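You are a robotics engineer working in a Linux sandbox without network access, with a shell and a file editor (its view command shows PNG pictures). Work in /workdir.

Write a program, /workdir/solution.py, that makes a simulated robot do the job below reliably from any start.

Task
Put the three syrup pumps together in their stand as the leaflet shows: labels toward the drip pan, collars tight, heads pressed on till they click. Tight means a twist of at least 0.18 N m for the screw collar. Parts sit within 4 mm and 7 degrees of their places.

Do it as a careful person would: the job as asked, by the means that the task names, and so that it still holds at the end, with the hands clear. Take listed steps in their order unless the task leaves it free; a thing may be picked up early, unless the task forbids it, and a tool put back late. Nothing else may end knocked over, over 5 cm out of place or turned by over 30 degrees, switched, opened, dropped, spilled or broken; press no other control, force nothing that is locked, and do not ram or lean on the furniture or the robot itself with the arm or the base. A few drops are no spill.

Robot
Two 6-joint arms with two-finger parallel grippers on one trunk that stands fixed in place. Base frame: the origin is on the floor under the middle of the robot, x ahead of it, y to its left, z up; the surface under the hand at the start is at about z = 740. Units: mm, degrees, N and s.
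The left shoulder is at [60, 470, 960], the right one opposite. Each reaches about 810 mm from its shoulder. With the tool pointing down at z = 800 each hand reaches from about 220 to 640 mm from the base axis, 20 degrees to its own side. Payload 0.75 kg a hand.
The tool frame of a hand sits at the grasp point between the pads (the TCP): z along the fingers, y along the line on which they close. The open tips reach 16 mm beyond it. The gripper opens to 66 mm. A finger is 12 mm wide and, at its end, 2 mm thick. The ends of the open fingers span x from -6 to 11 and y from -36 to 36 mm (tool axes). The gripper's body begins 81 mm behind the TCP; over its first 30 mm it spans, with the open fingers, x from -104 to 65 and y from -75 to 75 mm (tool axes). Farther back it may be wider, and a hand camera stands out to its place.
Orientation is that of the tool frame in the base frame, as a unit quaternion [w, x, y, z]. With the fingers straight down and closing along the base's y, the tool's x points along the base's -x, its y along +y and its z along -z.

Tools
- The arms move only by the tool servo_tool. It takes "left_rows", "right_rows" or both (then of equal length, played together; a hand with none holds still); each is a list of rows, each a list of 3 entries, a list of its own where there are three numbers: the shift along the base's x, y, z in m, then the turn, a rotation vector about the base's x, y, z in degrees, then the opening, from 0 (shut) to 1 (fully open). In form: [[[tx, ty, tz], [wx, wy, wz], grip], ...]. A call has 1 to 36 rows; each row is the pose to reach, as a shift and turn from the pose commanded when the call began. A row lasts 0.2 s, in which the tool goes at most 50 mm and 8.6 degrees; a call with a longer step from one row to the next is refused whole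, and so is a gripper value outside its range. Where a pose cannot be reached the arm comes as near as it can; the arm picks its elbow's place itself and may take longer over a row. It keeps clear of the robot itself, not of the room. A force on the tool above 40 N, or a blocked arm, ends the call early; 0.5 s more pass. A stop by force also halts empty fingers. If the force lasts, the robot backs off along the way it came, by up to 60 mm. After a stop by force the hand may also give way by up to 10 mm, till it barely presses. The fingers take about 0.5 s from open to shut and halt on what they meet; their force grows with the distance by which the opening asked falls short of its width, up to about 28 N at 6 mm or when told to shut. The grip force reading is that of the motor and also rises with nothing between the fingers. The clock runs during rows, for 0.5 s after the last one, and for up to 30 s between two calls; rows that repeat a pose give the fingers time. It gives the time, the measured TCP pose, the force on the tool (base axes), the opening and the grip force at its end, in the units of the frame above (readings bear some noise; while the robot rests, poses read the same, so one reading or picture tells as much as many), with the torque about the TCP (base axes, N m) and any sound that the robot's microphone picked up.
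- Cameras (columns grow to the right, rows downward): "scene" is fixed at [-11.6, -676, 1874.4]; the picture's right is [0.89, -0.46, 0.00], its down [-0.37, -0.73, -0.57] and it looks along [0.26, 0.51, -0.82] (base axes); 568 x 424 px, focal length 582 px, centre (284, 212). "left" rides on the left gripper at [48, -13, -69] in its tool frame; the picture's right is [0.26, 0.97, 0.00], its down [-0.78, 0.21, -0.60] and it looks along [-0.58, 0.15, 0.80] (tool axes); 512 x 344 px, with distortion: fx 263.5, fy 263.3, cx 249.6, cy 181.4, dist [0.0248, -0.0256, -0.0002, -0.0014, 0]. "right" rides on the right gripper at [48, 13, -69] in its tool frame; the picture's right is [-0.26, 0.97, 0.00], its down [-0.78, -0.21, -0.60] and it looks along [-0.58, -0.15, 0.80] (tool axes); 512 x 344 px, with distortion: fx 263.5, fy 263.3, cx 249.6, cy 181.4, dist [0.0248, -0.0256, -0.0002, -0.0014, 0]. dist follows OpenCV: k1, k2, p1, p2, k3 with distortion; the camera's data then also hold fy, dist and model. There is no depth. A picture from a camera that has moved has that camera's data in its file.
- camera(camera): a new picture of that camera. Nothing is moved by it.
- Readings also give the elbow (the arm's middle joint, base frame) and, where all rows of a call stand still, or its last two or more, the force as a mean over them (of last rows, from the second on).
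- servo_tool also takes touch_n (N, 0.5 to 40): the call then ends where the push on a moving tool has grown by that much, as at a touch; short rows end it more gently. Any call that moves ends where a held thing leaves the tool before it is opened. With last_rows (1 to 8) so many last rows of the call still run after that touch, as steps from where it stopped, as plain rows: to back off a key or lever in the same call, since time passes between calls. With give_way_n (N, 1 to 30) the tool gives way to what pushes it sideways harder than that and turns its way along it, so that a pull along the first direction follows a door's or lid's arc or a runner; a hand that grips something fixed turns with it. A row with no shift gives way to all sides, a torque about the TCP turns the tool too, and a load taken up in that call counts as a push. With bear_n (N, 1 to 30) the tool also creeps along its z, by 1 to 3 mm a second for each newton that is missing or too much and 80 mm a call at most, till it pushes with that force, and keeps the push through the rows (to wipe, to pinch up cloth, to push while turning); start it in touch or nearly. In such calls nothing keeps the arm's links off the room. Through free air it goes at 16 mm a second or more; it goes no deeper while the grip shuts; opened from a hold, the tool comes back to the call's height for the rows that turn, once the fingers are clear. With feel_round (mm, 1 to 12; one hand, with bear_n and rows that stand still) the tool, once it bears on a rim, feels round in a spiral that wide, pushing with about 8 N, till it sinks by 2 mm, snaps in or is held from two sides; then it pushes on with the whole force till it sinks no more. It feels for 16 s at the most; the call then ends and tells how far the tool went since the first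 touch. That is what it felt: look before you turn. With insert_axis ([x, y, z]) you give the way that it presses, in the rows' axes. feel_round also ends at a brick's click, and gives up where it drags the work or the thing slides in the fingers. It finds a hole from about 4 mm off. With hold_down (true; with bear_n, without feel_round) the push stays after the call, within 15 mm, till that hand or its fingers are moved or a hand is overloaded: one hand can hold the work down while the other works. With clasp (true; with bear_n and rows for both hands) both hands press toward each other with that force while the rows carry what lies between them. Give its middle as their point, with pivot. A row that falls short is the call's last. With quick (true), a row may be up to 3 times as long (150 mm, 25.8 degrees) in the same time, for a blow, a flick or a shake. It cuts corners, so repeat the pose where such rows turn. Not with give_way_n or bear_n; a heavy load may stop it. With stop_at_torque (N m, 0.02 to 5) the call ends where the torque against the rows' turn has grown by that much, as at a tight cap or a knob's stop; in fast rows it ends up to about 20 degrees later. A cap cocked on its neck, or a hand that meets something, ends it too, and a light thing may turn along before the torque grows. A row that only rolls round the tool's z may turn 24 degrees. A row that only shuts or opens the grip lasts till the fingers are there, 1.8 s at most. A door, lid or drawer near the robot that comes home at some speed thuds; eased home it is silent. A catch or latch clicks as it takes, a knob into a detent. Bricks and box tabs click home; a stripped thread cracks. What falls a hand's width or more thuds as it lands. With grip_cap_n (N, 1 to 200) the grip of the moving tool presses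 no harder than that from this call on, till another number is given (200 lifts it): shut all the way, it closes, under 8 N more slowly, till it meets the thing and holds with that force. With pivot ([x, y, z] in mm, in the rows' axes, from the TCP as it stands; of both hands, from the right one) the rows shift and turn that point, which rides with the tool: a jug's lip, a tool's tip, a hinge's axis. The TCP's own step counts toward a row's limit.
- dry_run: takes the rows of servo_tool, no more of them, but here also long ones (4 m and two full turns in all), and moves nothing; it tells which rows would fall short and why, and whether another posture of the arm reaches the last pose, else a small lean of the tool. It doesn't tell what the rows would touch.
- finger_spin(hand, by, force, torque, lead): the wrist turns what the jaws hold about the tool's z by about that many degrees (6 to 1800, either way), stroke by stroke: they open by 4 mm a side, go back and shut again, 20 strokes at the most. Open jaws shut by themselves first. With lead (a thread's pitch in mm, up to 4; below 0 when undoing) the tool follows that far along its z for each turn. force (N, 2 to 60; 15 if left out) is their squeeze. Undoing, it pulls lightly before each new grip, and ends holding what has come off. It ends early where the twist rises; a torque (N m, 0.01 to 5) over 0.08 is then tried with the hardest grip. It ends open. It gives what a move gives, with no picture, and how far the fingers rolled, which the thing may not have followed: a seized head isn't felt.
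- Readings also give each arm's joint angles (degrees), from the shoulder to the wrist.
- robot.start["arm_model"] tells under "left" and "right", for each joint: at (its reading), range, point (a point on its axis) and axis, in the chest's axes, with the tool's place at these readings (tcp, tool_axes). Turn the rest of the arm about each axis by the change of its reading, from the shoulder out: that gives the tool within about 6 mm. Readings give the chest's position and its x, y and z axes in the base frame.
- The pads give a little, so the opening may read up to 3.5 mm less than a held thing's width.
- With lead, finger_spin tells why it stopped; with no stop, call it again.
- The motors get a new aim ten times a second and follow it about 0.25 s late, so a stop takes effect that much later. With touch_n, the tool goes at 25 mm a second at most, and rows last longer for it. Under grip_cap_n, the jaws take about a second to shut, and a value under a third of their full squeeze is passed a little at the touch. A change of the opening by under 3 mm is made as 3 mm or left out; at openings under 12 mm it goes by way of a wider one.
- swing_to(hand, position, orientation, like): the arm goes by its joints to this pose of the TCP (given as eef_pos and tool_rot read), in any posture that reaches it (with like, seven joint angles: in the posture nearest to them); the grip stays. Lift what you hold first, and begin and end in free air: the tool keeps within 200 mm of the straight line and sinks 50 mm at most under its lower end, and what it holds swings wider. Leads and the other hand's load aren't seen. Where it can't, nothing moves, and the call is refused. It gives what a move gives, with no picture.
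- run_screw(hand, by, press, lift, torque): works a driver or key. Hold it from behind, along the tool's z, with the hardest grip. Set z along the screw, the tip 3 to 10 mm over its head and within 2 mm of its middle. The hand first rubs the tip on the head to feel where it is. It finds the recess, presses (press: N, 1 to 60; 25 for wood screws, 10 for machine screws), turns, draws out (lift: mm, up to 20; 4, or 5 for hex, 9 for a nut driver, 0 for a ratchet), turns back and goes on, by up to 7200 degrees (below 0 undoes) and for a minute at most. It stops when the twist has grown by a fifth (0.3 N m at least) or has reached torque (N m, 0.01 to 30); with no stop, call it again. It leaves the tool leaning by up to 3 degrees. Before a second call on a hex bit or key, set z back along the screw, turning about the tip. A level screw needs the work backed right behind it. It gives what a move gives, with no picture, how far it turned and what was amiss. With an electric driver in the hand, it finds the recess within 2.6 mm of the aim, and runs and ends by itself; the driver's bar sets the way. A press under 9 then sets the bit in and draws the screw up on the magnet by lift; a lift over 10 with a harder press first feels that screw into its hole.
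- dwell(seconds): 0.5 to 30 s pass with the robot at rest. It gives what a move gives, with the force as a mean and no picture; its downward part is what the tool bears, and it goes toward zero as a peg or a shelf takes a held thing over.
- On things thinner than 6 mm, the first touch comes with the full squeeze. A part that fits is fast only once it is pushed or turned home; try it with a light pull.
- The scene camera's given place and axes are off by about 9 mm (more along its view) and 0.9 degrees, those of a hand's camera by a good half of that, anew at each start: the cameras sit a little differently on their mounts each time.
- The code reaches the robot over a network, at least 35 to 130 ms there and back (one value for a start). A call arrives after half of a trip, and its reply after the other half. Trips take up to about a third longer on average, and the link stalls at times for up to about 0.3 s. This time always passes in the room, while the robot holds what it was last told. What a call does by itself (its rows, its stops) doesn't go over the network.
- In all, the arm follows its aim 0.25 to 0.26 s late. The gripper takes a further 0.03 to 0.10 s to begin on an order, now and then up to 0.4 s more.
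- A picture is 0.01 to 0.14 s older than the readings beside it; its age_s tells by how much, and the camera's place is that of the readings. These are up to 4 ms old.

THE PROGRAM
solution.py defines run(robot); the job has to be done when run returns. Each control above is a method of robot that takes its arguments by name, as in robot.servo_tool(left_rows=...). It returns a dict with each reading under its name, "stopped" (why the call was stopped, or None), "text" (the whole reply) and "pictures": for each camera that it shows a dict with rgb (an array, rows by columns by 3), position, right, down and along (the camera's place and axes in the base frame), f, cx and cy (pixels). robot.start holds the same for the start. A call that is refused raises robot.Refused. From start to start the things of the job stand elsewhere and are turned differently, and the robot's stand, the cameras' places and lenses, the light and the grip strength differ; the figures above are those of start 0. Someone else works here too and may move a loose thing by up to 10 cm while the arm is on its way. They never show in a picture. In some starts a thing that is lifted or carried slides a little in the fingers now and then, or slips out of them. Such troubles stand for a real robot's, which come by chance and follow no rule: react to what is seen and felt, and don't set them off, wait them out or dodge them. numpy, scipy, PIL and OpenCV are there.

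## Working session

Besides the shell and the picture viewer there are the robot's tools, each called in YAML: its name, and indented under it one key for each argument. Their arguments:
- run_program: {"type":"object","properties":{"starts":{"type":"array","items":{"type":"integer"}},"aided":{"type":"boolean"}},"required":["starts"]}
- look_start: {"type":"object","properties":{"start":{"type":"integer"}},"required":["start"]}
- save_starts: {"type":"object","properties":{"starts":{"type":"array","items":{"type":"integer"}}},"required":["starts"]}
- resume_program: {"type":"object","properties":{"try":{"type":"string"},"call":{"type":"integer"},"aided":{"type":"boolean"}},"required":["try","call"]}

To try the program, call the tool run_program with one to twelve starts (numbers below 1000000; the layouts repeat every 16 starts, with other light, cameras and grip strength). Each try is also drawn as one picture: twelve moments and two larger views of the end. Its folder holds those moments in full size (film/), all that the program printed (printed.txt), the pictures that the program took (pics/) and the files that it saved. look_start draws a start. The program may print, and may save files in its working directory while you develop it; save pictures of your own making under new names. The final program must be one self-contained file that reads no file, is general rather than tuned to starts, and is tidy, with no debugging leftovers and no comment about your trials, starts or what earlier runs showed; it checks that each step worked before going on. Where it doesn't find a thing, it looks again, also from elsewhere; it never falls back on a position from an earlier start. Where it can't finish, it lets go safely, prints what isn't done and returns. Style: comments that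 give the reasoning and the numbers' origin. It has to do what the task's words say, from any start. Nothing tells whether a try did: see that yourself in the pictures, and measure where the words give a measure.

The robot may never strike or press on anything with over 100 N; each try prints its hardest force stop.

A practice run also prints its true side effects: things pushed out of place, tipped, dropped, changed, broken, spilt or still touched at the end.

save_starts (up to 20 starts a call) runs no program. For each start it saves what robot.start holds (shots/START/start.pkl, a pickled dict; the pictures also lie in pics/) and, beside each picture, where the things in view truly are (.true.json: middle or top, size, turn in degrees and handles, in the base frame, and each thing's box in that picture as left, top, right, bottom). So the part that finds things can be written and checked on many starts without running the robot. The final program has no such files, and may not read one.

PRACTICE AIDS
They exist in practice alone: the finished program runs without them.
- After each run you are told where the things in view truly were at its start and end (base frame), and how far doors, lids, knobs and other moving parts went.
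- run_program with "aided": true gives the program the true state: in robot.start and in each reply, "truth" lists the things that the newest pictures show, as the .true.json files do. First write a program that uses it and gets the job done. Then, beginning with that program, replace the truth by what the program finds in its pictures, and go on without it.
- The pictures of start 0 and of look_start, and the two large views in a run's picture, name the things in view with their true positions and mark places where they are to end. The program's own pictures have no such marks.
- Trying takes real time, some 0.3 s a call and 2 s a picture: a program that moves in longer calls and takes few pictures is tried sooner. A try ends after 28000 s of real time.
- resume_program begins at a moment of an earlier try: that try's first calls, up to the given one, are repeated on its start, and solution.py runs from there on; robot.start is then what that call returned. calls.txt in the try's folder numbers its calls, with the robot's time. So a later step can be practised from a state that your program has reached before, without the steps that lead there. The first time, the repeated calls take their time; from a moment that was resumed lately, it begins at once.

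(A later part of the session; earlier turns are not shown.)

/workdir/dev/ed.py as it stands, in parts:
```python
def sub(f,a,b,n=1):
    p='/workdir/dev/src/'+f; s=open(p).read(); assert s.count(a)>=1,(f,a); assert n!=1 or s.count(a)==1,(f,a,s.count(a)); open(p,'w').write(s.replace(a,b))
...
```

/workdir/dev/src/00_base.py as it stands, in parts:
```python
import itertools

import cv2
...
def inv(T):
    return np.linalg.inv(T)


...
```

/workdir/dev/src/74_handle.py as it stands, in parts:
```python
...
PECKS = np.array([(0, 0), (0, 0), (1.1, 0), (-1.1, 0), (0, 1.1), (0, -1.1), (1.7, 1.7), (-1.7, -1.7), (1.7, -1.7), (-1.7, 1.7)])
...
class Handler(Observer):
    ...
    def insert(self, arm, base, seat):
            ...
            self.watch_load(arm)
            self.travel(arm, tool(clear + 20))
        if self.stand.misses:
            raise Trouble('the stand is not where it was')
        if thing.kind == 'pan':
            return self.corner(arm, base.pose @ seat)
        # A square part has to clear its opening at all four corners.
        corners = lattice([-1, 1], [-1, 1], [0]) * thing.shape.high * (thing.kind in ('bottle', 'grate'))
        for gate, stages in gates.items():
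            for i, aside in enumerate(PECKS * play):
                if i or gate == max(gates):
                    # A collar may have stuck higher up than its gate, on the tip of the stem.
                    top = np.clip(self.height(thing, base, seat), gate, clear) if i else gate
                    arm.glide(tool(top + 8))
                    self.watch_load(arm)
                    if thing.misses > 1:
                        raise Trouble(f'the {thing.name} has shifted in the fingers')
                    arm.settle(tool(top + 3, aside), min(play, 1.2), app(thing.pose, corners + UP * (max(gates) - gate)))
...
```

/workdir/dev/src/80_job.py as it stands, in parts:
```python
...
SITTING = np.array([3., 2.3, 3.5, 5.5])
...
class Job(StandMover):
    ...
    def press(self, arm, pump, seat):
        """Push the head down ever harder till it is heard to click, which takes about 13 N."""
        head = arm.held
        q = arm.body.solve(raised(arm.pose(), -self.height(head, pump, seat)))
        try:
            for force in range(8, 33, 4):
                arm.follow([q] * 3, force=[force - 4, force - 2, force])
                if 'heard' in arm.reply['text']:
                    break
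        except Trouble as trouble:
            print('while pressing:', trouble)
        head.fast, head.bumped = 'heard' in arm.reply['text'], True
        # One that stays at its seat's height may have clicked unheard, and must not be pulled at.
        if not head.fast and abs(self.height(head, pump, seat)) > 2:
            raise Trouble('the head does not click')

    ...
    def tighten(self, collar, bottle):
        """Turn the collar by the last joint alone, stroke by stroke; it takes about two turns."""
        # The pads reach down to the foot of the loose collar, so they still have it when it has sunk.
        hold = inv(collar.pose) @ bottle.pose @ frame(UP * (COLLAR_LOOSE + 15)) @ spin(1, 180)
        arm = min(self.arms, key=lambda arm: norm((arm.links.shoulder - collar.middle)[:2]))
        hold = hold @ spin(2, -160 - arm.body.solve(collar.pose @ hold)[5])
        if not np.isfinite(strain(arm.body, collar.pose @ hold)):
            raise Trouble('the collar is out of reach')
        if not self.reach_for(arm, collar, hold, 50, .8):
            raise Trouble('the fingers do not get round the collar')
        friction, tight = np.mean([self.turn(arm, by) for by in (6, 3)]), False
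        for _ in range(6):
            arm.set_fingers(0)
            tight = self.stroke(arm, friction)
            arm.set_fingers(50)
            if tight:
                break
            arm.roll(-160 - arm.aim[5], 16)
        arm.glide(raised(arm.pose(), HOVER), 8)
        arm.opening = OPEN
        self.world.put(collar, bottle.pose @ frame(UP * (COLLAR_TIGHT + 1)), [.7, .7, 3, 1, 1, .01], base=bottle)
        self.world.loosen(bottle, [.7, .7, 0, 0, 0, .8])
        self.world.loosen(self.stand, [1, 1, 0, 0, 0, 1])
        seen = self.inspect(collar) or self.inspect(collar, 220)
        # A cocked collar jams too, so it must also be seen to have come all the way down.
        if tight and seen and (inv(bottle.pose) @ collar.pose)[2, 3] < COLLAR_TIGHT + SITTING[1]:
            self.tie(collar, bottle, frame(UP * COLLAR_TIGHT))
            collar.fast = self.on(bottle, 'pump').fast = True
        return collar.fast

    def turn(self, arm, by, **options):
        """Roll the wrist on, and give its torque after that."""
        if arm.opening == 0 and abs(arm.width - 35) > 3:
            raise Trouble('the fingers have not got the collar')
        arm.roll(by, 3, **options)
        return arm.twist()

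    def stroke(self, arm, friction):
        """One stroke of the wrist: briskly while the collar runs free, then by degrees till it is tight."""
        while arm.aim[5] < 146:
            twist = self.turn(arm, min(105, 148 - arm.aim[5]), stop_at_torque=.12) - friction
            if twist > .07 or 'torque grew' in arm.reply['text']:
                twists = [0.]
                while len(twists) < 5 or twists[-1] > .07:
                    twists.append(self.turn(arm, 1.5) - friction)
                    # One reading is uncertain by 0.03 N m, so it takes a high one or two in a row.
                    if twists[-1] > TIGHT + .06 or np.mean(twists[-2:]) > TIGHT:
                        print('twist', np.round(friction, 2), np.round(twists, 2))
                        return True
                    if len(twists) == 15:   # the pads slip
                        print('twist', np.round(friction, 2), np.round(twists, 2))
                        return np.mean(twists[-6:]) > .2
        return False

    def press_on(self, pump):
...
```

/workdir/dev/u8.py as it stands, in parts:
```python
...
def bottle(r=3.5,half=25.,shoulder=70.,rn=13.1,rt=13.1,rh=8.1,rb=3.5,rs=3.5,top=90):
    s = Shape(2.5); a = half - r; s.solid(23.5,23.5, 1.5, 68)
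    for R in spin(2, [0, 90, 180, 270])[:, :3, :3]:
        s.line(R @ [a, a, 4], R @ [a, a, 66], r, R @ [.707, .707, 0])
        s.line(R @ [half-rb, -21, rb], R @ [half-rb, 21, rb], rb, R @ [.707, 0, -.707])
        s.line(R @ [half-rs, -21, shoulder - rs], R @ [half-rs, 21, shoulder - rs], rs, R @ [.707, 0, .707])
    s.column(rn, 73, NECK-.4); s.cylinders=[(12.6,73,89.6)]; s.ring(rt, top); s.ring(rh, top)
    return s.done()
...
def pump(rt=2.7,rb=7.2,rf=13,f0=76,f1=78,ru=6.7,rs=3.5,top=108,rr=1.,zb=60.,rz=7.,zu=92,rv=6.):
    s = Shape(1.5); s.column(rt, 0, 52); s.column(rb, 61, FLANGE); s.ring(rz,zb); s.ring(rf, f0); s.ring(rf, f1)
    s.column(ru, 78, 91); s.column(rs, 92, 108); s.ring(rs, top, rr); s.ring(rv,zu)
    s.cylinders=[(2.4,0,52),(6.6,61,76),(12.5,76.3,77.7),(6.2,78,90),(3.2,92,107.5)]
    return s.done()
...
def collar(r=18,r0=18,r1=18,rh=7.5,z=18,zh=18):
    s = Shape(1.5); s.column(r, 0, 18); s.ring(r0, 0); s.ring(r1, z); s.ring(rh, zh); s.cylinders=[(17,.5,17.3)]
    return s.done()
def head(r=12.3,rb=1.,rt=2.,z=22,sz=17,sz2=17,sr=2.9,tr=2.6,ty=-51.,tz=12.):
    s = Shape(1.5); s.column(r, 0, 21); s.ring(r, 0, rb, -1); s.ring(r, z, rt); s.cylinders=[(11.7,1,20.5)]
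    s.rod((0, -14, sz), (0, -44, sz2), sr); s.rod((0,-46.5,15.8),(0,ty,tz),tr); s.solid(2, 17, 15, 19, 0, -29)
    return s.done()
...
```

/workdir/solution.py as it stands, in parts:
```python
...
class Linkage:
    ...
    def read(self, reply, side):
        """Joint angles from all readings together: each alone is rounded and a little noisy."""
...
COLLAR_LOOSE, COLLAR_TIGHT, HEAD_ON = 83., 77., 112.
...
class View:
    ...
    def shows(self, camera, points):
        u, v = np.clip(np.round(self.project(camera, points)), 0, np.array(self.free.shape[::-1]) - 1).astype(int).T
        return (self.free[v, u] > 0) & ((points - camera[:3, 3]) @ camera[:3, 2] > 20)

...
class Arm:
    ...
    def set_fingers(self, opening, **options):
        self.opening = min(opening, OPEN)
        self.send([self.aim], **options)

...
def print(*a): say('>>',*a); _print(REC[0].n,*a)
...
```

```bash
cd /workdir/dev; cat src/90_dev.py; cat ed.py; echo ---; cat smoke.py; echo ---; cat blind2.py; echo ---; cat fin.py; echo; ls /workdir/runs | tail -15; ls /workdir/runs/034_start45
```

```text
import pickle, time as _time, traceback, functools
np.set_printoptions(precision=2, suppress=True, linewidth=170)
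KIND={'pump stand':'stand','drip pan':'pan','drip grate':'grate','screw collar':'collar','pump head':'head','pump':'pump','pump drainer':'rack','maple work board':'board'}
CAP=2500
class Recorder:
    def __init__(s,robot): s._r=robot; s.start=s.start0=robot.start; s.Refused=robot.Refused; s.n=0; s.truth=[robot.start.get('truth',[])]; s.calls=[]; s.t=0
    def __getattr__(s,name):
        f=getattr(s._r,name)
        def call(**k):
            if s.t>CAP: raise TimeoutError('dev time cap')
            r=f(**k); s.n+=1; s.t=r.get('time_s',s.t)
            if name=='camera': s.truth.append(r.get('truth',[]))
            else:
                s.calls.append((s.n,name,{a:b for a,b in k.items() if 'rows' not in a},{a:b for a,b in r.items() if a not in('pictures','truth')}))
                h=[l for l in r['text'].split('\n') if 'heard' in l]
                if h or (r.get('stopped') and 'torque grew' not in r['stopped']): say('  !!',h,r.get('stopped'))
            return r
        return call
LOG=[]; SENT=[]; REC=[None]; TRACE=[]; DEPTH=[0]; _print=print
def say(*a): TRACE.append('%4d '%REC[0].n+' '*DEPTH[0]+' '.join(str(x) for x in a))
def print(*a): say('>>',*a); _print(REC[0].n,*a)
def snapshot(w):
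    return dict(P=w.P.astype(np.float32),wood=dict(w.wood),bodies={h:dict(errors=b.errors.copy(),q=b.q.copy(),seen_at=b.seen_at.copy(),nominal=b.nominal.copy()) for h,b in w.bodies.items()},
        things=[dict(name=t.name,pose=t.pose.copy(),holder=t.holder,lost=t.lost,misses=t.misses,firm=t.firm,fast=t.fast,faces=t.faces.copy(),base=w.things.index(t.base) if t.base else None) for t in w.things])
def load_world(w,s):
    for x,t in zip(w.things,s['things']):
        vars(x).update({k:(v.copy() if hasattr(v,'copy') else v) for k,v in t.items()}); x.base=None if t['base'] is None else w.things[t['base']]
    w.P=s['P'].astype(float); w.P=(w.P+w.P.T)/2+1e-8*np.eye(len(w.P)); w.wood=s['wood']
    for h,b in s['bodies'].items(): vars(w.bodies[h]).update({k:v.copy() for k,v in b.items()})
_snap=Observer.snap
def snap(s,arm):
    v=_snap(s,arm); v.i=len(LOG)
    LOG.append(dict(n=s.robot.n,world=snapshot(s.world),side=v.side,q=v.q,width=v.width,K=v.K,png=cv2.imencode('.png',v.rgb)[1],truth=s.robot.truth[-1])); return v
Observer.snap=snap
_see=World.see
def see(w,view,things=None):
    live=len(w.wood) and view.i==len(LOG)-1
    if live: LOG[view.i]['world']=snapshot(w)
    f=_see(w,view,things)
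    if live: say('  see',view.i,view.side[0],' '.join('%s%d%s:%.2f%s'%(t.name[:4],w.things.index(t),'*'*bool(t.holder),x.grade,'' if x.good else '?') for t,x in f.items() if t.kind!='board' and (x.scale.mean()>1.3 or t.holder or (not x.good and t.misses))))
    return f
World.see=see
_send=Arm.send
def send(s,aims,**k):
    try: _send(s,aims,**k)
    finally: SENT.append((s.robot.n,s.side,aims[-1].copy(),s.body.q.copy(),s.width,s.reply[s.side+'_force'],s.reply[s.side+'_moment'],s.reply['stopped']))
Arm.send=send
def show(x):
    if isinstance(x,Thing): return '%s%d'%(x.name,(x.slot.start-42)//6)
    if isinstance(x,Arm): return x.side
    if isinstance(x,np.ndarray) and x.shape==(4,4): return '<%d %d %d y%d t%d>'%(*x[:3,3],yaw_of(x),tilt_of(x))
    if isinstance(x,(list,tuple)): return '['+' '.join(show(y) for y in x[:4])+']' if len(x)<=4 else '[%d]'%len(x)
    if isinstance(x,(float,np.floating)): return '%.2f'%x
    if callable(x): return ''
    return str(x)
def traced(cls,name,brief=False):
    f=getattr(cls,name)
    def g(s,*a,**k):
        if not brief: say(name,*[show(x) for x in a])
        DEPTH[0]+=1
        try: r=f(s,*a,**k)
        finally: DEPTH[0]-=1
        if brief: say(name,*[show(x) for x in a[:1]],'->',show(r))
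        elif r is not None: say(' ->',show(r))
        return r
    setattr(cls,name,g)
for n in 'inspect recognise seek discover find_label take let_go put_down put_aside insert slide clear_away unblock tighten press adjust corner review withdraw fit reach_for'.split(): traced(Job,n)
for n in 'plan best_slide height hemmed_in'.split(): traced(Job,n,True)
_tie=Job.tie
def tie(s,thing,base,seat): say('tie',show(thing),s.misfit(thing,base,seat),thing.faces if thing.kind=='bottle' else ''); _tie(s,thing,base,seat)
Job.tie=tie
_bring=Job.bring
def bring(s,thing,base,seats,n):
    m=min((s.misfit(thing,base,x) for x in seats),key=lambda m:m[3])
    if m[0]<30 and not thing.holder: say('misfit',show(thing),m)
    return _bring(s,thing,base,seats,n)
Job.bring=bring
_steps=Job.steps
def steps(s):
    def lenient(name,f):
        def g():
            if name in FAILED: return True
            say('STEP',name,'t=%d'%REC[0].t)
            try: ok=f()
            except (AttributeError,TypeError,ValueError,IndexError): ok=False; print(traceback.format_exc()[-600:])
            if not ok: print('FAILED',name); FAILED.append(name); s.finish()
            return True
        return g
    return [(n,lenient(n,f)) for n,f in _steps(s)]
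Job.steps=steps; FAILED=[]
_measure=World.measure; _jg=joint_grade; JG=[]
def joint_grade(f): JG.append(_jg(f)); return JG[-1]
def measure(w,thing,views):
    JG.clear(); p=thing.pose; r=_measure(w,thing,views); say('measure',show(thing),np.array(JG),r,np.round(gap(thing.pose,p),1),'firm'*bool(thing.firm)); return r
World.measure=measure
_find=Search.find
def find(s,thing,heights):
    r=_find(s,thing,heights); say('find',thing.name,*['%.2f%s'%(g,show(p)) for g,p in r[:5]]); return r
Search.find=find
_persist=Job.persist
def persist(s,*a):
    checkpoint(s); return _persist(s,*a)
Job.persist=persist
CP={}
def checkpoint(H):
    w=H.world; s=snapshot(w); s['P']=w.P.copy()
    s['arms']=[{k:(w.things.index(v) if isinstance(v,Thing) else v.copy() if hasattr(v,'copy') else v) for k,v in vars(a).items() if k not in('robot','body','links','reply')} for a in H.arms]
    CP[H.robot.n]=s; say('checkpoint')
def resume(robot,run,n):
    log=pickle.load(open('/workdir/runs/%s/log.pkl'%run,'rb')); s=log['cp'][n]
    robot.start=robot.start0=log['start']; robot.n=n; H=Job(robot); load_world(H.world,s)
    for arm,a in zip(H.arms,s['arms']): vars(arm).update(a); arm.held=None if a['held'] is None else H.world.things[a['held']]
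    return H
_run=run
def dev_run(robot,job):
    rec=REC[0]=Recorder(robot)
    try: job(rec)
    except TimeoutError: print('time cap')
    except Exception: print(traceback.format_exc()[-700:])
    finally:
        pickle.dump(dict(views=LOG,sent=SENT,calls=rec.calls,start=dict(rec.start0),cp=CP),open('log.pkl','wb'))
        open('trace.txt','w').write('\n'.join(TRACE)+'\n'); _print('calls',rec.n,'pics',len(LOG),'cpu',round(_time.process_time()),'t',rec.t)
def run(robot): dev_run(robot,_run)
def sub(f,a,b,n=1):
    p='/workdir/dev/src/'+f; s=open(p).read(); assert s.count(a)>=1,(f,a); assert n!=1 or s.count(a)==1,(f,a,s.count(a)); open(p,'w').write(s.replace(a,b))
def between(f,a,b,new):
    p='/workdir/dev/src/'+f; s=open(p).read(); i=s.index(a); j=s.index(b,i) if b else len(s); open(p,'w').write(s[:i]+new+s[j:])
---
# replays logged pictures through the dev build's inspect
exec(open('/workdir/dev/lib.py').read())
_lw=load_world
exec(open('/workdir/dev/src/90_dev.py').read())
class D: n=0; t=0
REC[0]=D
def replay(run,first,index,pose=None):
    log=load_run(run); V=log['views']; H=Job(FakeRobot(log['start'])); load_world(H.world,V[first]['world']); k=[first]
    def face(*a,**kw): return H.arms[V[k[0]]['side']=='right']
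    def snap(arm):
        v=raw_view(V[k[0]]); v.i=len(LOG); LOG.append({}); v.mask(arm.body.mount); k[0]+=1; return v
    H.face=face; H.snap=snap; t=H.world.things[index]
    r=H.inspect(t); _print(run,t.name,r,t.middle.round(),round(yaw_of(t.pose)),round(tilt_of(t.pose)),t.firm,t.lost); _print('\n'.join(TRACE)); TRACE.clear()
    return H,t
replay('032_start51',44,16)
H,t=replay('032_start37',115,3)
_print(H.misfit(t,H.stand,upright(*PAN_PLACE,FLOOR)))
H,t=replay('032_start50',59,3)
_print(H.misfit(t,H.stand,upright(*PAN_PLACE,FLOOR)))
---
# blind kinematic dry run from the saved surveys
__name__='x'
exec(open('/workdir/dev/u14.py').read())
import traceback
exec(open('/workdir/dev/src/90_dev.py').read())
class D: n=0; t=0
REC[0]=D; FakeRobot.n=0; print=_print
_p=print; SAID=set()
def print(*a,**k):
    m=' '.join(map(str,a))
    if m not in SAID: _p(m,flush=True)
    SAID.add(m)
def show(x):
    if isinstance(x,Thing): return '%s%d'%(x.name[:5],(x.slot.start-42)//6)
    if isinstance(x,Arm): return x.side[0]
    return ''
T=[0]; EV=[]
def send(s,aims,**k):
    assert len(aims)<=36
    T[0]+=.2*len(aims)+.65
    a=aims[-1]; s.aim=a; q=a-s.bias-s.sag(a); s.body.q=a-s.bias-s.sag(q)-s.friction(q)*s.way
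    s.width=s.opening if s.opening>0 else W[0]; s.reply=dict(stopped=None,text='heard'); 
Arm.send=send; W=[0]; TW=[0]
def twist(s): TW[0]+=1; return 0 if TW[0]%12 else .5
Arm.twist=twist
def stroke(s,arm,f): arm.roll(300,3); TW[0]+=1; return TW[0]%3==0
Job.stroke=stroke
_take=Job.take
def take(s,arm,thing,grip):
    W[0]=GRIPS[thing.kind].widths[grip]; EV.append('%s:%s t%d'%(show(arm),show(thing),180-tilt_of(thing.pose@GRIPS[thing.kind].holds[grip]))); _take(s,arm,thing,grip)
Job.take=take
_tight=Job.tighten
def tighten(s,c,b): W[0]=36; return _tight(s,c,b)
Job.tighten=tighten
Job.look=lambda s,a,t: True
Job.watch_load=lambda s,a: {}
def inspect(s,t,d=150):
    points = app(t.pose, t.shape.skin[::len(t.shape.skin) // 30 + 1]); e=[]
    for _ in range(2):
        if not s.face(points[points[:, 2] >= np.median(points[:, 2]) - 1], d+t.shape.reach/2, e): EV.append('NOVANTAGE '+show(t))
    s.world.level(t); t.misses=0; return True
Job.inspect=inspect
Job.find_label=lambda s,b: None
Job.survey=lambda s: True
def seek(s,t): EV.append('SEEK '+show(t))
Job.seek=seek
_pd=Job.put_down
def pd(s,a,p): EV.append('(down)'); _pd(s,a,p)
Job.put_down=pd
for s in map(int,sys.argv[1:]):
    H,views,truth=world_for(s); w=H.world; T[0]=0; EV.clear(); t0=time.process_time()
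    b=next(x for x in truth if 'board' in x['name']); H.board.pose=upright(*b['centre'][:2],750,wrap(b['yaw']+90,180))
    for kind in ('collar','head','rack','honey'):
        X=[x for x in truth if KIND.get(x['name'])==kind or kind=='honey' and kind in x['name']]; TT=w.all(kind)
        for t,x in zip(TT,X):
            if x.get('tilt',0)>3:
                P=upright(*x['centre'][:2],750,x['yaw'])@(RESTS['head'][1] if x['tilt']>60 else np.eye(4))
            else: P=upright(*x['centre'][:2],round(x['foot_top_z'][0],-1),x['yaw'])@frame((0,20*(kind=='head'),0))
            if kind=='rack' and not t.lost: continue
            w.move(t,P)
    try: u=H.assemble(); H.finish()
    except Exception: u=traceback.format_exc()[-900:]
    print(s,'t=%d cpu=%d'%(T[0],time.process_time()-t0),u,' '.join(EV),flush=True)
---
# fin.py RUN...: last seen truth in the stand's frame
exec(open('/workdir/dev/lib.py').read())
for r in sys.argv[1:]:
    log=load_run(r); V=log['views']; st=None; last={}
    for v in V[-8:]:
        st=next((t for t in v['truth'] if t['name']=='pump stand'),st)
    S=upright(*st['centre'][:2],750,st['yaw'])
    for v in V[-8:]:
        for t in v['truth']:
            c=app(inv(S),t['centre'])
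            if abs(c[0])<120 and abs(c[1])<70 and t['name']!='pump stand' and 'board' not in t['name']: last[t['name'],round(c[0]/78)]=(c,wrap(t['yaw']-st['yaw'],180),t['tilt'],t['foot_top_z'])
    print(r,' '.join('%s%+d(%.0f %.0f %.0f y%.0f t%d)'%(k[0].split()[-1][:4],k[1],*(c-[78*k[1],0,0]),y*(k[0].split()[-1] not in('collar','pump')),t) for k,(c,y,t,f) in sorted(last.items(),key=lambda x:(x[0][0].split()[-1],x[0][1]))))

033_start66
033_start67
033_start78
034_start45
034_start52
034_start53
034_start55
034_start56
034_start58
034_start59
034_start60
034_start61
034_start64
034_start79
034_start82
calls.txt
film
film.png
log.pkl
pics
printed.txt
solution.py
trace.txt
```

```bash
cd /workdir/dev; cat g2.py; cat blind_head.py; diff -r src src_034
```

```text
exec(open('/workdir/dev/lib.py').read())
import re
ALLH=(TABLE, BOARD, BOARD + 10, BOARD + 23)
def fmt(T,t): return '<%d %d %d t%d>'%(*app(T,t.shape.middle),tilt_of(T))
for run in sys.argv[2:]:
    log=load_run(run); V=log['views']; done=0
    for line in open('/workdir/runs/%s/trace.txt'%run):
        m=re.match(r'\s*(\d+)\s+discover \[(.*?)\] \[(.*?)\] \[\[(.*?)\] \[(.*?)\]\]',line)
        if not m: continue
        n=int(m[1]); last=max(i for i,v in enumerate(V) if v['n']<=n); cnt=int(m[3]) if m[3].isdigit() else m[3].count('View')
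        lo,hi=(np.array(m[k].split(),float) for k in(4,5)); survey=m[2].isdigit()
        if survey:
            done+=1
            if done!=2 or 's' not in sys.argv[1]: continue
            w=World(log['start']); load_world(w,V[last+1]['world']); things=[t for t in w.things if t.kind in('collar','head')]; idx=range(20); H=(TABLE,BOARD)
            for t in things: w.lose(t)
        else:
            if 'k' not in sys.argv[1]: continue
            w=World(log['start']); load_world(w,V[last]['world']); things=[w.things[int(re.search(r'\d+',m[2])[0])]]; idx=range(last-cnt+1,last+1); H=ALLH
        views=[raw_view(V[i]) for i in idx]
        for v in views: v.mask(w.bodies[v.side].mount)
        S=Search(w,views,lo,hi); t0=time.process_time()
        for t in things:
            F=[(g,p) for g,p in S.find(t,H) if S.possible(t,p)]
            tr=[x['centre'] for i in idx for x in V[i]['truth'] if KIND.get(x['name'],'bottle' if 'bottle' in x['name'] else '')==t.kind]
            print(run[4:],n,t.name,*['%.2f%s%s'%(g,fmt(p,t),'T' if tr and norm(np.array(tr)-app(p,t.shape.middle)).min()<14 else '') for g,p in F[:4]],'cpu %d'%(time.process_time()-t0),flush=True)
            if F and survey: w.move(t,F[0][1])
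# blind kinematic dry run from the saved surveys
__name__='x'
exec(open('/workdir/dev/u14.py').read())
import traceback
exec(open('/workdir/dev/src/90_dev.py').read())
class D: n=0; t=0
REC[0]=D; FakeRobot.n=0; print=_print
_p=print; SAID=set()
def print(*a,**k):
    m=' '.join(map(str,a))
    if m not in SAID: _p(m,flush=True)
    SAID.add(m)
def show(x):
    if isinstance(x,Thing): return '%s%d'%(x.name[:5],(x.slot.start-42)//6)
    if isinstance(x,Arm): return x.side[0]
    return ''
T=[0]; EV=[]
def send(s,aims,**k):
    assert len(aims)<=36
    T[0]+=.2*len(aims)+.65
    a=aims[-1]; s.aim=a; q=a-s.bias-s.sag(a); s.body.q=a-s.bias-s.sag(q)-s.friction(q)*s.way
    s.width=s.opening if s.opening>0 else W[0]; s.reply=dict(stopped=None,text='heard'); 
Arm.send=send; W=[0]; TW=[0]
def twist(s): TW[0]+=1; return 0 if TW[0]%12 else .5
Arm.twist=twist
def stroke(s,arm,f): arm.roll(300,3); TW[0]+=1; return TW[0]%3==0
Job.stroke=stroke
_take=Job.take
def take(s,arm,thing,grip):
    W[0]=GRIPS[thing.kind].widths[grip]; EV.append('%s:%s t%d'%(show(arm),show(thing),180-tilt_of(thing.pose@GRIPS[thing.kind].holds[grip]))); _take(s,arm,thing,grip)
Job.take=take
_tight=Job.tighten
def tighten(s,c,b): W[0]=36; return _tight(s,c,b)
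Job.tighten=tighten
Job.look=lambda s,a,t: True
Job.watch_load=lambda s,a: {}
def inspect(s,t,d=150):
    points = app(t.pose, t.shape.skin[::len(t.shape.skin) // 30 + 1]); e=[]
    for _ in range(2):
        if not s.face(points[points[:, 2] >= np.median(points[:, 2]) - 1], d+t.shape.reach/2, e): EV.append('NOVANTAGE '+show(t))
    s.world.level(t); t.misses=0; return True
Job.inspect=inspect
Job.find_label=lambda s,b: None
Job.survey=lambda s: True
def seek(s,t): EV.append('SEEK '+show(t))
Job.seek=seek
_pd=Job.put_down
def pd(s,a,p): EV.append('(down)'); _pd(s,a,p)
Job.put_down=pd
diff -r src/00_base.py src_034/00_base.py
5c5
< from scipy.linalg import block_diag, eigvalsh
---
> from scipy.linalg import block_diag
diff -r src/20_shapes.py src_034/20_shapes.py
9,14c9,11
<     def __init__(self, step, crisp=1., round=False, uneven=1.):
<         """`step` is the spacing of the edge points, and `crisp` the share of them that a picture usually shows.
< 
<         That share may be lower by `uneven` among the edges of any one direction.
<         """
<         self.step, self.crisp, self.round, self.uneven = step, crisp, round, uneven
---
>     def __init__(self, step, crisp=1., round=False):
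>         """`step` is the spacing of the edge points, `crisp` the share of them that a picture usually shows."""
>         self.step, self.crisp, self.round = step, crisp, round
211c208
<     s = Shape(1.5, .8, round=True, uneven=.12)      # edge-on, its rings alone would fit any two parallel lines
---
>     s = Shape(1.5, .8, round=True)
diff -r src/30_view.py src_034/30_view.py
118,124d117
<     def proof(self):
<         """The grade, held down by the direction in which the edges fit worst."""
<         spread = self.normal.T @ self.normal + 1e-6 * np.eye(2)
<         worst = eigvalsh(self.normal.T @ (self.normal * self.hit[:, None]), spread)[0]
<         return min(self.share, worst + self.shape.uneven) / self.shape.crisp
< 
<     @property
205c198
<     return sum(fit.proof * fit.seen for fit in fits) / (sum(fit.seen for fit in fits) + .1)
---
>     return sum(fit.grade * fit.seen for fit in fits) / (sum(fit.seen for fit in fits) + .1)
diff -r src/40_world.py src_034/40_world.py
12,13c12,13
<     """What a pose's grade loses for lying or being upside down, as a thing seldom is."""
<     return np.interp(tilt_of(pose), [30, 90, 135], [0, .03, .06])
---
>     """What a pose's grade loses for being upside down, as a thing seldom is."""
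>     return .05 * (tilt_of(pose) > 135)
29d28
<         self.handled = False        # it has been in a hand
diff -r src/45_find.py src_034/45_find.py
28c28
<            'stand': (-1., .19, .6), 'honey': (-.6, -.44, -1.3), 'mustard': (-.36, -.04, -1.), 'molasses': (-1.2, -.24, -.32)}
---
>            'stand': (-1., .19, .6), 'honey': (-.7, -.44, -1.3), 'mustard': (-.36, -.04, -1.), 'molasses': (-1.4, -.26, -.38)}
148c148
<         return joint_grade(fits) - .01 * np.clip(abs(self.hover(thing, pose)) - 6, 0, 10), pose
---
>         return joint_grade(fits) - .01 * np.clip(abs(self.hover(thing, pose)) - 6, 0, 10) - handicap(pose), pose
169,170c169
<         # A thing that no hand has had is all the more likely to stand upright.
<         return sorted(found, key=lambda match: handicap(match[1]) * (1 if thing.handled else 4) - match[0])
---
>         return sorted(found, key=lambda match: -match[0])
diff -r src/72_look.py src_034/72_look.py
175c175
<         centre, heights = thing.middle[:2], (TABLE, BOARD, BOARD + 10, BOARD + 23)      # or on the stand or the grate
---
>         centre, heights = thing.middle[:2], (TABLE, BOARD)
179a180
>             heights = (TABLE, BOARD, BOARD + 10, BOARD + 23)    # it may have fallen on the stand or the grate
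diff -r src/74_handle.py src_034/74_handle.py
128c128
<         arm.held, arm.grasp, thing.handled = thing, arm.width, True
---
>         arm.held, arm.grasp = thing, arm.width
diff -r src/80_job.py src_034/80_job.py
8,10c8,9
< # A part counts as seated inside the task's 4 mm and 7 degrees: sideways, up, tilt, turn. The hand sets
< # a spout to 2 degrees, while a picture may take one of its edges for the other and be 5 degrees off.
< SITTING = np.array([3., 2.3, 3.5, 5.5])
---
> # A part counts as seated well inside the task's 4 mm and 7 degrees: sideways, up, tilt, turn.
> SITTING = np.array([3., 2.3, 3.5, 4.])
```

```bash
cd /workdir/dev; python - <<'E'
exec(open('ed.py').read())
sub('74_handle.py',"""        for gate, stages in gates.items():
            for i, aside in enumerate(PECKS * play):""","""        # A bottle swings on in the fingers at each touch, so it is sooner put down and taken anew.
        pecks = PECKS[:4] if thing.kind == 'bottle' else PECKS
        for gate, stages in gates.items():
            for i, aside in enumerate(pecks * play):""")
sub('80_job.py',"""        friction, tight = np.mean([self.turn(arm, by) for by in (6, 3)]), False
        for _ in range(6):
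            arm.set_fingers(0)
            tight = self.stroke(arm, friction)
            arm.set_fingers(50)
            if tight:
                break""","""        friction = np.mean([self.turn(arm, by) for by in (6, 3)])
        for _ in range(6):
            arm.set_fingers(0)
            twist = self.stroke(arm, friction)
            arm.set_fingers(50)
            if twist:
                break""")
sub('80_job.py',"""        if tight and seen and (inv(bottle.pose) @ collar.pose)[2, 3] < COLLAR_TIGHT + SITTING[1]:
""","""        if twist and seen and (inv(bottle.pose) @ collar.pose)[2, 3] < COLLAR_TIGHT + SITTING[1]:
            print(f'the {bottle.name} collar is tight at {twist:.2f} N m')
""")
sub('80_job.py','''        """One stroke of the wrist: briskly while the collar runs free, then by degrees till it is tight."""
''','''        """One stroke of the wrist: briskly while the collar runs free, then by degrees till it is tight.

        Gives the twist that the collar has then withstood, or 0 if it is not tight yet.
        """
''')
sub('80_job.py',"""                        print('twist', np.round(friction, 2), np.round(twists, 2))
                        return True
                    if len(twists) == 15:   # the pads slip
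                        print('twist', np.round(friction, 2), np.round(twists, 2))
                        return np.mean(twists[-6:]) > .2
        return False
""","""                        return max(twists[-1], np.mean(twists[-2:]))
                    if len(twists) == 15:   # the pads slip, and many readings tell the twist well enough
                        twist = np.mean(twists[-6:])
                        return twist * (twist > .2)
        return 0.
""")
sub('80_job.py',"""        head.fast, head.bumped = 'heard' in arm.reply['text'], True
""","""        head.fast, head.bumped = 'heard' in arm.reply['text'], True
        if head.fast:
            print(f'the {pump.base.name} head has clicked on')
""")
sub('00_base.py',"import itertools\n",'''"""Puts three syrup pumps together in their stand, as the leaflet shows.

Order of work: the bottles into the pockets with their labels toward the drip pan, the pan, its
grate, the pumps into the bottles, the collars screwed tight, the heads pressed on till they click.

The arms' readings are degrees off and their force readings are mostly friction, so the work is
done by sight. Edge models of all things are fitted to the hand cameras' pictures, and one Kalman
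filter estimates the things' poses together with the errors of both arms. Each part is looked at
before it is gripped, while it is held and after it is let go; a step that did not work is repeated.
"""
import itertools
''')
E
grep -h "heard" /workdir/runs/034_start5*/trace.txt | sed 's/^ *[0-9]* *//' | sort | uniq -c
cat > /workdir/dev/final.sh <<'E'
#!/bin/bash
cd /workdir; cat dev/src/[0-8]*.py > solution.py; python -c "compile(open('solution.py').read(),'s','exec')"
E
chmod +x /workdir/dev/final.sh; /workdir/dev/final.sh; wc /workdir/solution.py; python -m pyflakes /workdir/solution.py 2>&1 | head; awk 'length>130' /workdir/solution.py
```

```text
     15 !! ['heard: snap'] None
      1 !! ['heard: thud'] None
  2467  16363 127930 /workdir/solution.py
python3.13: No module named pyflakes
        if norm(gap(arm.body.tool(q), tool)) > 2 or (np.abs(q - arm.links.range.mean(1)) > np.ptp(arm.links.range, axis=1) / 2).any():
        cost += np.where(reach.min(0) < np.where(moves.any(1), 562, 574)[:, None], (np.maximum(reach.min(0) - 525, 0) / 25) ** 2, np.inf).sum(1)
                  ('grate', lambda: self.fit('grate', world.all('pan')[0], [upright(0, 0, PAN_FLOOR, turn) for turn in (0, 180)]))]
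```

```bash
cd /workdir/dev; (timeout 280 python smoke.py > o1 2>&1 &) ; timeout 400 python blind2.py 3 9 > o2 2>&1; sleep 5; cat o1 | cut -c1-220; cat o2 | cut -c1-600
```

```text
032_start51 head True [ 303. -380.  766.] -170 26 False False
   0 inspect head16
   0    see 0 r coll9:1.06 coll12:0.85
   0    see 1 r coll9:1.10
   0  measure head16 [0.56 0.5  0.57 0.38 0.43 0.  ] False [0. 0. 0. 0. 0. 0.] 
   0    see 2 r coll9:0.97
   0  measure head16 [0.58 0.55 0.62 0.36 0.54 0.  ] False [0. 0. 0. 0. 0. 0.] 
   0  recognise head16 [<__main__.View object at 0x7f67f7771400> <__main__.View object at 0x7f67f7982ad0> <__main__.View object at 0x7f67f7982c10>]
   0   find head 0.93<306 -392 745 y-170 t26> 0.93<306 -392 745 y-170 t26> 0.59<293 -402 753 y-143 t77> 0.68<307 -401 763 y91 t153> 0.51<314 -391 758 y-124 t92>
   0   -> True
   0  -> True
032_start37 pan True [425.  18. 770.] 89 1 True False
   0 inspect pan3
   0    see 3 l stan0:0.90 hone5:1.02 must6:1.00 mola7:1.17
   0    see 4 l stan0:1.01 must6:1.15
   0  measure pan3 [1. 0.] True [ 0.6 -7.7  2.7 -0.5  0.3 -0.2] firm
   0  -> True
[7.67 2.7  0.57 0.22]
032_start50 pan True [436.  33. 771.] 90 3 False False
   0 inspect pan3
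   0    see 5 l stan0:0.82 hone5:1.03 must6:1.03 mola7:1.16
   0    see 6 l stan0:0.99 must6:1.10 mola7:0.53? head13:1.03
   0  measure pan3 [0.75 0.83 0.84 0.  ] True [ 0.7 -5.   2.6 -2.3  1.2  0. ] 
   0  -> True
[5.03 2.59 2.56 0.04]
the honey collar is tight at 1.00 N m
the mustard collar is tight at 1.00 N m
the molasses collar is tight at 1.00 N m
the honey head has clicked on
the mustard head has clicked on
the molasses head has clicked on
3 t=828 cpu=28 [] r:stand0 t9 l:molas7 t27 l:musta6 t10 l:honey5 t10 l:pan3 t0 l:grate4 t0 r:pump14 t20 r:pump11 t10 r:pump8 t0 r:colla9 t20 r:colla12 t0 r:colla15 t0 r:head10 t27 r:head13 t10 r:head16 t12
9 t=908 cpu=37 [] r:head13 t0 (down) r:stand0 t20 l:honey5 t19 l:musta6 t0 l:molas7 t0 l:pan3 t9 l:grate4 t9 r:pump14 t28 r:pump11 t19 r:pump8 t9 r:colla12 t28 r:colla15 t9 r:colla9 t0 r:head10 t28 r:head13 t20 r:head16 t0
```

```bash
cd /workdir; grep -h "heard" runs/03[0-4]_start*/trace.txt | sed 's/^ *[0-9]* *//' | sort | uniq -c; grep -B4 "thud" runs/03[3-4]_start*/trace.txt | cut -c1-170 | head -50; head -5 runs/034_start55/calls.txt | cut -c1-300; grep -l Traceback runs/03[1-4]*/printed.txt; df -h /workdir | tail -1; du -sh runs/034_start55
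```

```text
    122 !! ['heard: snap'] None
      8 !! ['heard: thud'] None
runs/033_start45/trace.txt- 229    -> True
runs/033_start45/trace.txt- 232    see 65 r pump14*:1.21
runs/033_start45/trace.txt- 232  insert right molasses7 <0 0 14 y-59 t0>
runs/033_start45/trace.txt- 232   HOOK drop pump14
runs/033_start45/trace.txt: 234     !! ['heard: thud'] None
--
runs/033_start45/trace.txt- 616    -> True
runs/033_start45/trace.txt- 619    see 119 l rack2:1.21 head13*:1.03
runs/033_start45/trace.txt- 619  insert left pump11 <0 0 98 y0 t0>
runs/033_start45/trace.txt- 619   HOOK drop head13
runs/033_start45/trace.txt: 621     !! ['heard: thud'] None
--
runs/034_start45/trace.txt- 230    -> True
runs/034_start45/trace.txt- 233    see 65 r pump14*:1.18
runs/034_start45/trace.txt- 233  insert right molasses7 <0 0 14 y-59 t0>
runs/034_start45/trace.txt- 233   HOOK drop pump14
runs/034_start45/trace.txt: 235     !! ['heard: thud'] None
--
runs/034_start45/trace.txt- 739    -> True
runs/034_start45/trace.txt- 742    see 143 l head13*:1.01
runs/034_start45/trace.txt- 742  insert left pump11 <0 0 98 y0 t0>
runs/034_start45/trace.txt- 742   HOOK drop head13
runs/034_start45/trace.txt: 744     !! ['heard: thud'] None
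--
runs/034_start59/trace.txt- 434    -> True
runs/034_start59/trace.txt- 437    see 127 r pump14*:1.12
runs/034_start59/trace.txt- 437  insert right molasses7 <0 0 14 y0 t0>
runs/034_start59/trace.txt- 437   HOOK drop pump14
runs/034_start59/trace.txt: 439     !! ['heard: thud'] None
--
runs/034_start64/trace.txt- 340    -> True
runs/034_start64/trace.txt- 343    see 100 r rack2:1.20 coll12*:0.98
runs/034_start64/trace.txt- 343  insert right molasses7 <0 0 83 y-59 t0>
runs/034_start64/trace.txt- 343   HOOK drop collar12
runs/034_start64/trace.txt: 345     !! ['heard: thud'] None
1 3.4 s servo_tool
2 5.7 s servo_tool
3 5.8 s camera
4 11.7 s servo_tool
5 13.5 s servo_tool
/dev/vda        252G  9.8G   72G  13% /
92M	runs/034_start55
```

```bash
cd /workdir; python - <<'E'
import ast,sys
src=open('solution.py').read(); t=ast.parse(src)
defs=set(); 
for n in ast.walk(t):
    if isinstance(n,(ast.FunctionDef,ast.ClassDef)): defs.add(n.name)
for n in t.body:
    if isinstance(n,ast.Assign):
        for x in ast.walk(n.targets[0]):
            if isinstance(x,ast.Name): defs.add(x.id)
import re
for d in sorted(defs):
    c=len(re.findall(r'\b'+d+r'\b',src))
    if c<2: print('unused',d)
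attrs=set(re.findall(r'self\.(\w+)',src))
for a in sorted(attrs):
    if len(re.findall(r'\.'+a+r'\b',src))<2 and a not in defs: print('attr once',a)
E
awk 'length>120 {print FILENAME": "FNR": "length}' dev/src/[0-8]*.py
```

```text
attr once STIFFNESS
attr once cover
dev/src/20_shapes.py: 41: 122
dev/src/40_world.py: 264: 127
dev/src/40_world.py: 304: 123
dev/src/45_find.py: 28: 125
dev/src/45_find.py: 88: 121
dev/src/50_arm.py: 151: 122
dev/src/60_plan.py: 92: 129
dev/src/72_look.py: 73: 126
dev/src/72_look.py: 76: 124
dev/src/74_handle.py: 9: 128
dev/src/74_handle.py: 32: 124
dev/src/74_handle.py: 63: 122
dev/src/74_handle.py: 163: 134
dev/src/74_handle.py: 229: 121
dev/src/76_stand.py: 38: 125
dev/src/76_stand.py: 39: 123
dev/src/76_stand.py: 40: 144
dev/src/76_stand.py: 59: 122
dev/src/76_stand.py: 80: 123
dev/src/76_stand.py: 112: 128
dev/src/76_stand.py: 113: 127
dev/src/80_job.py: 79: 125
dev/src/80_job.py: 271: 121
dev/src/80_job.py: 284: 131
```

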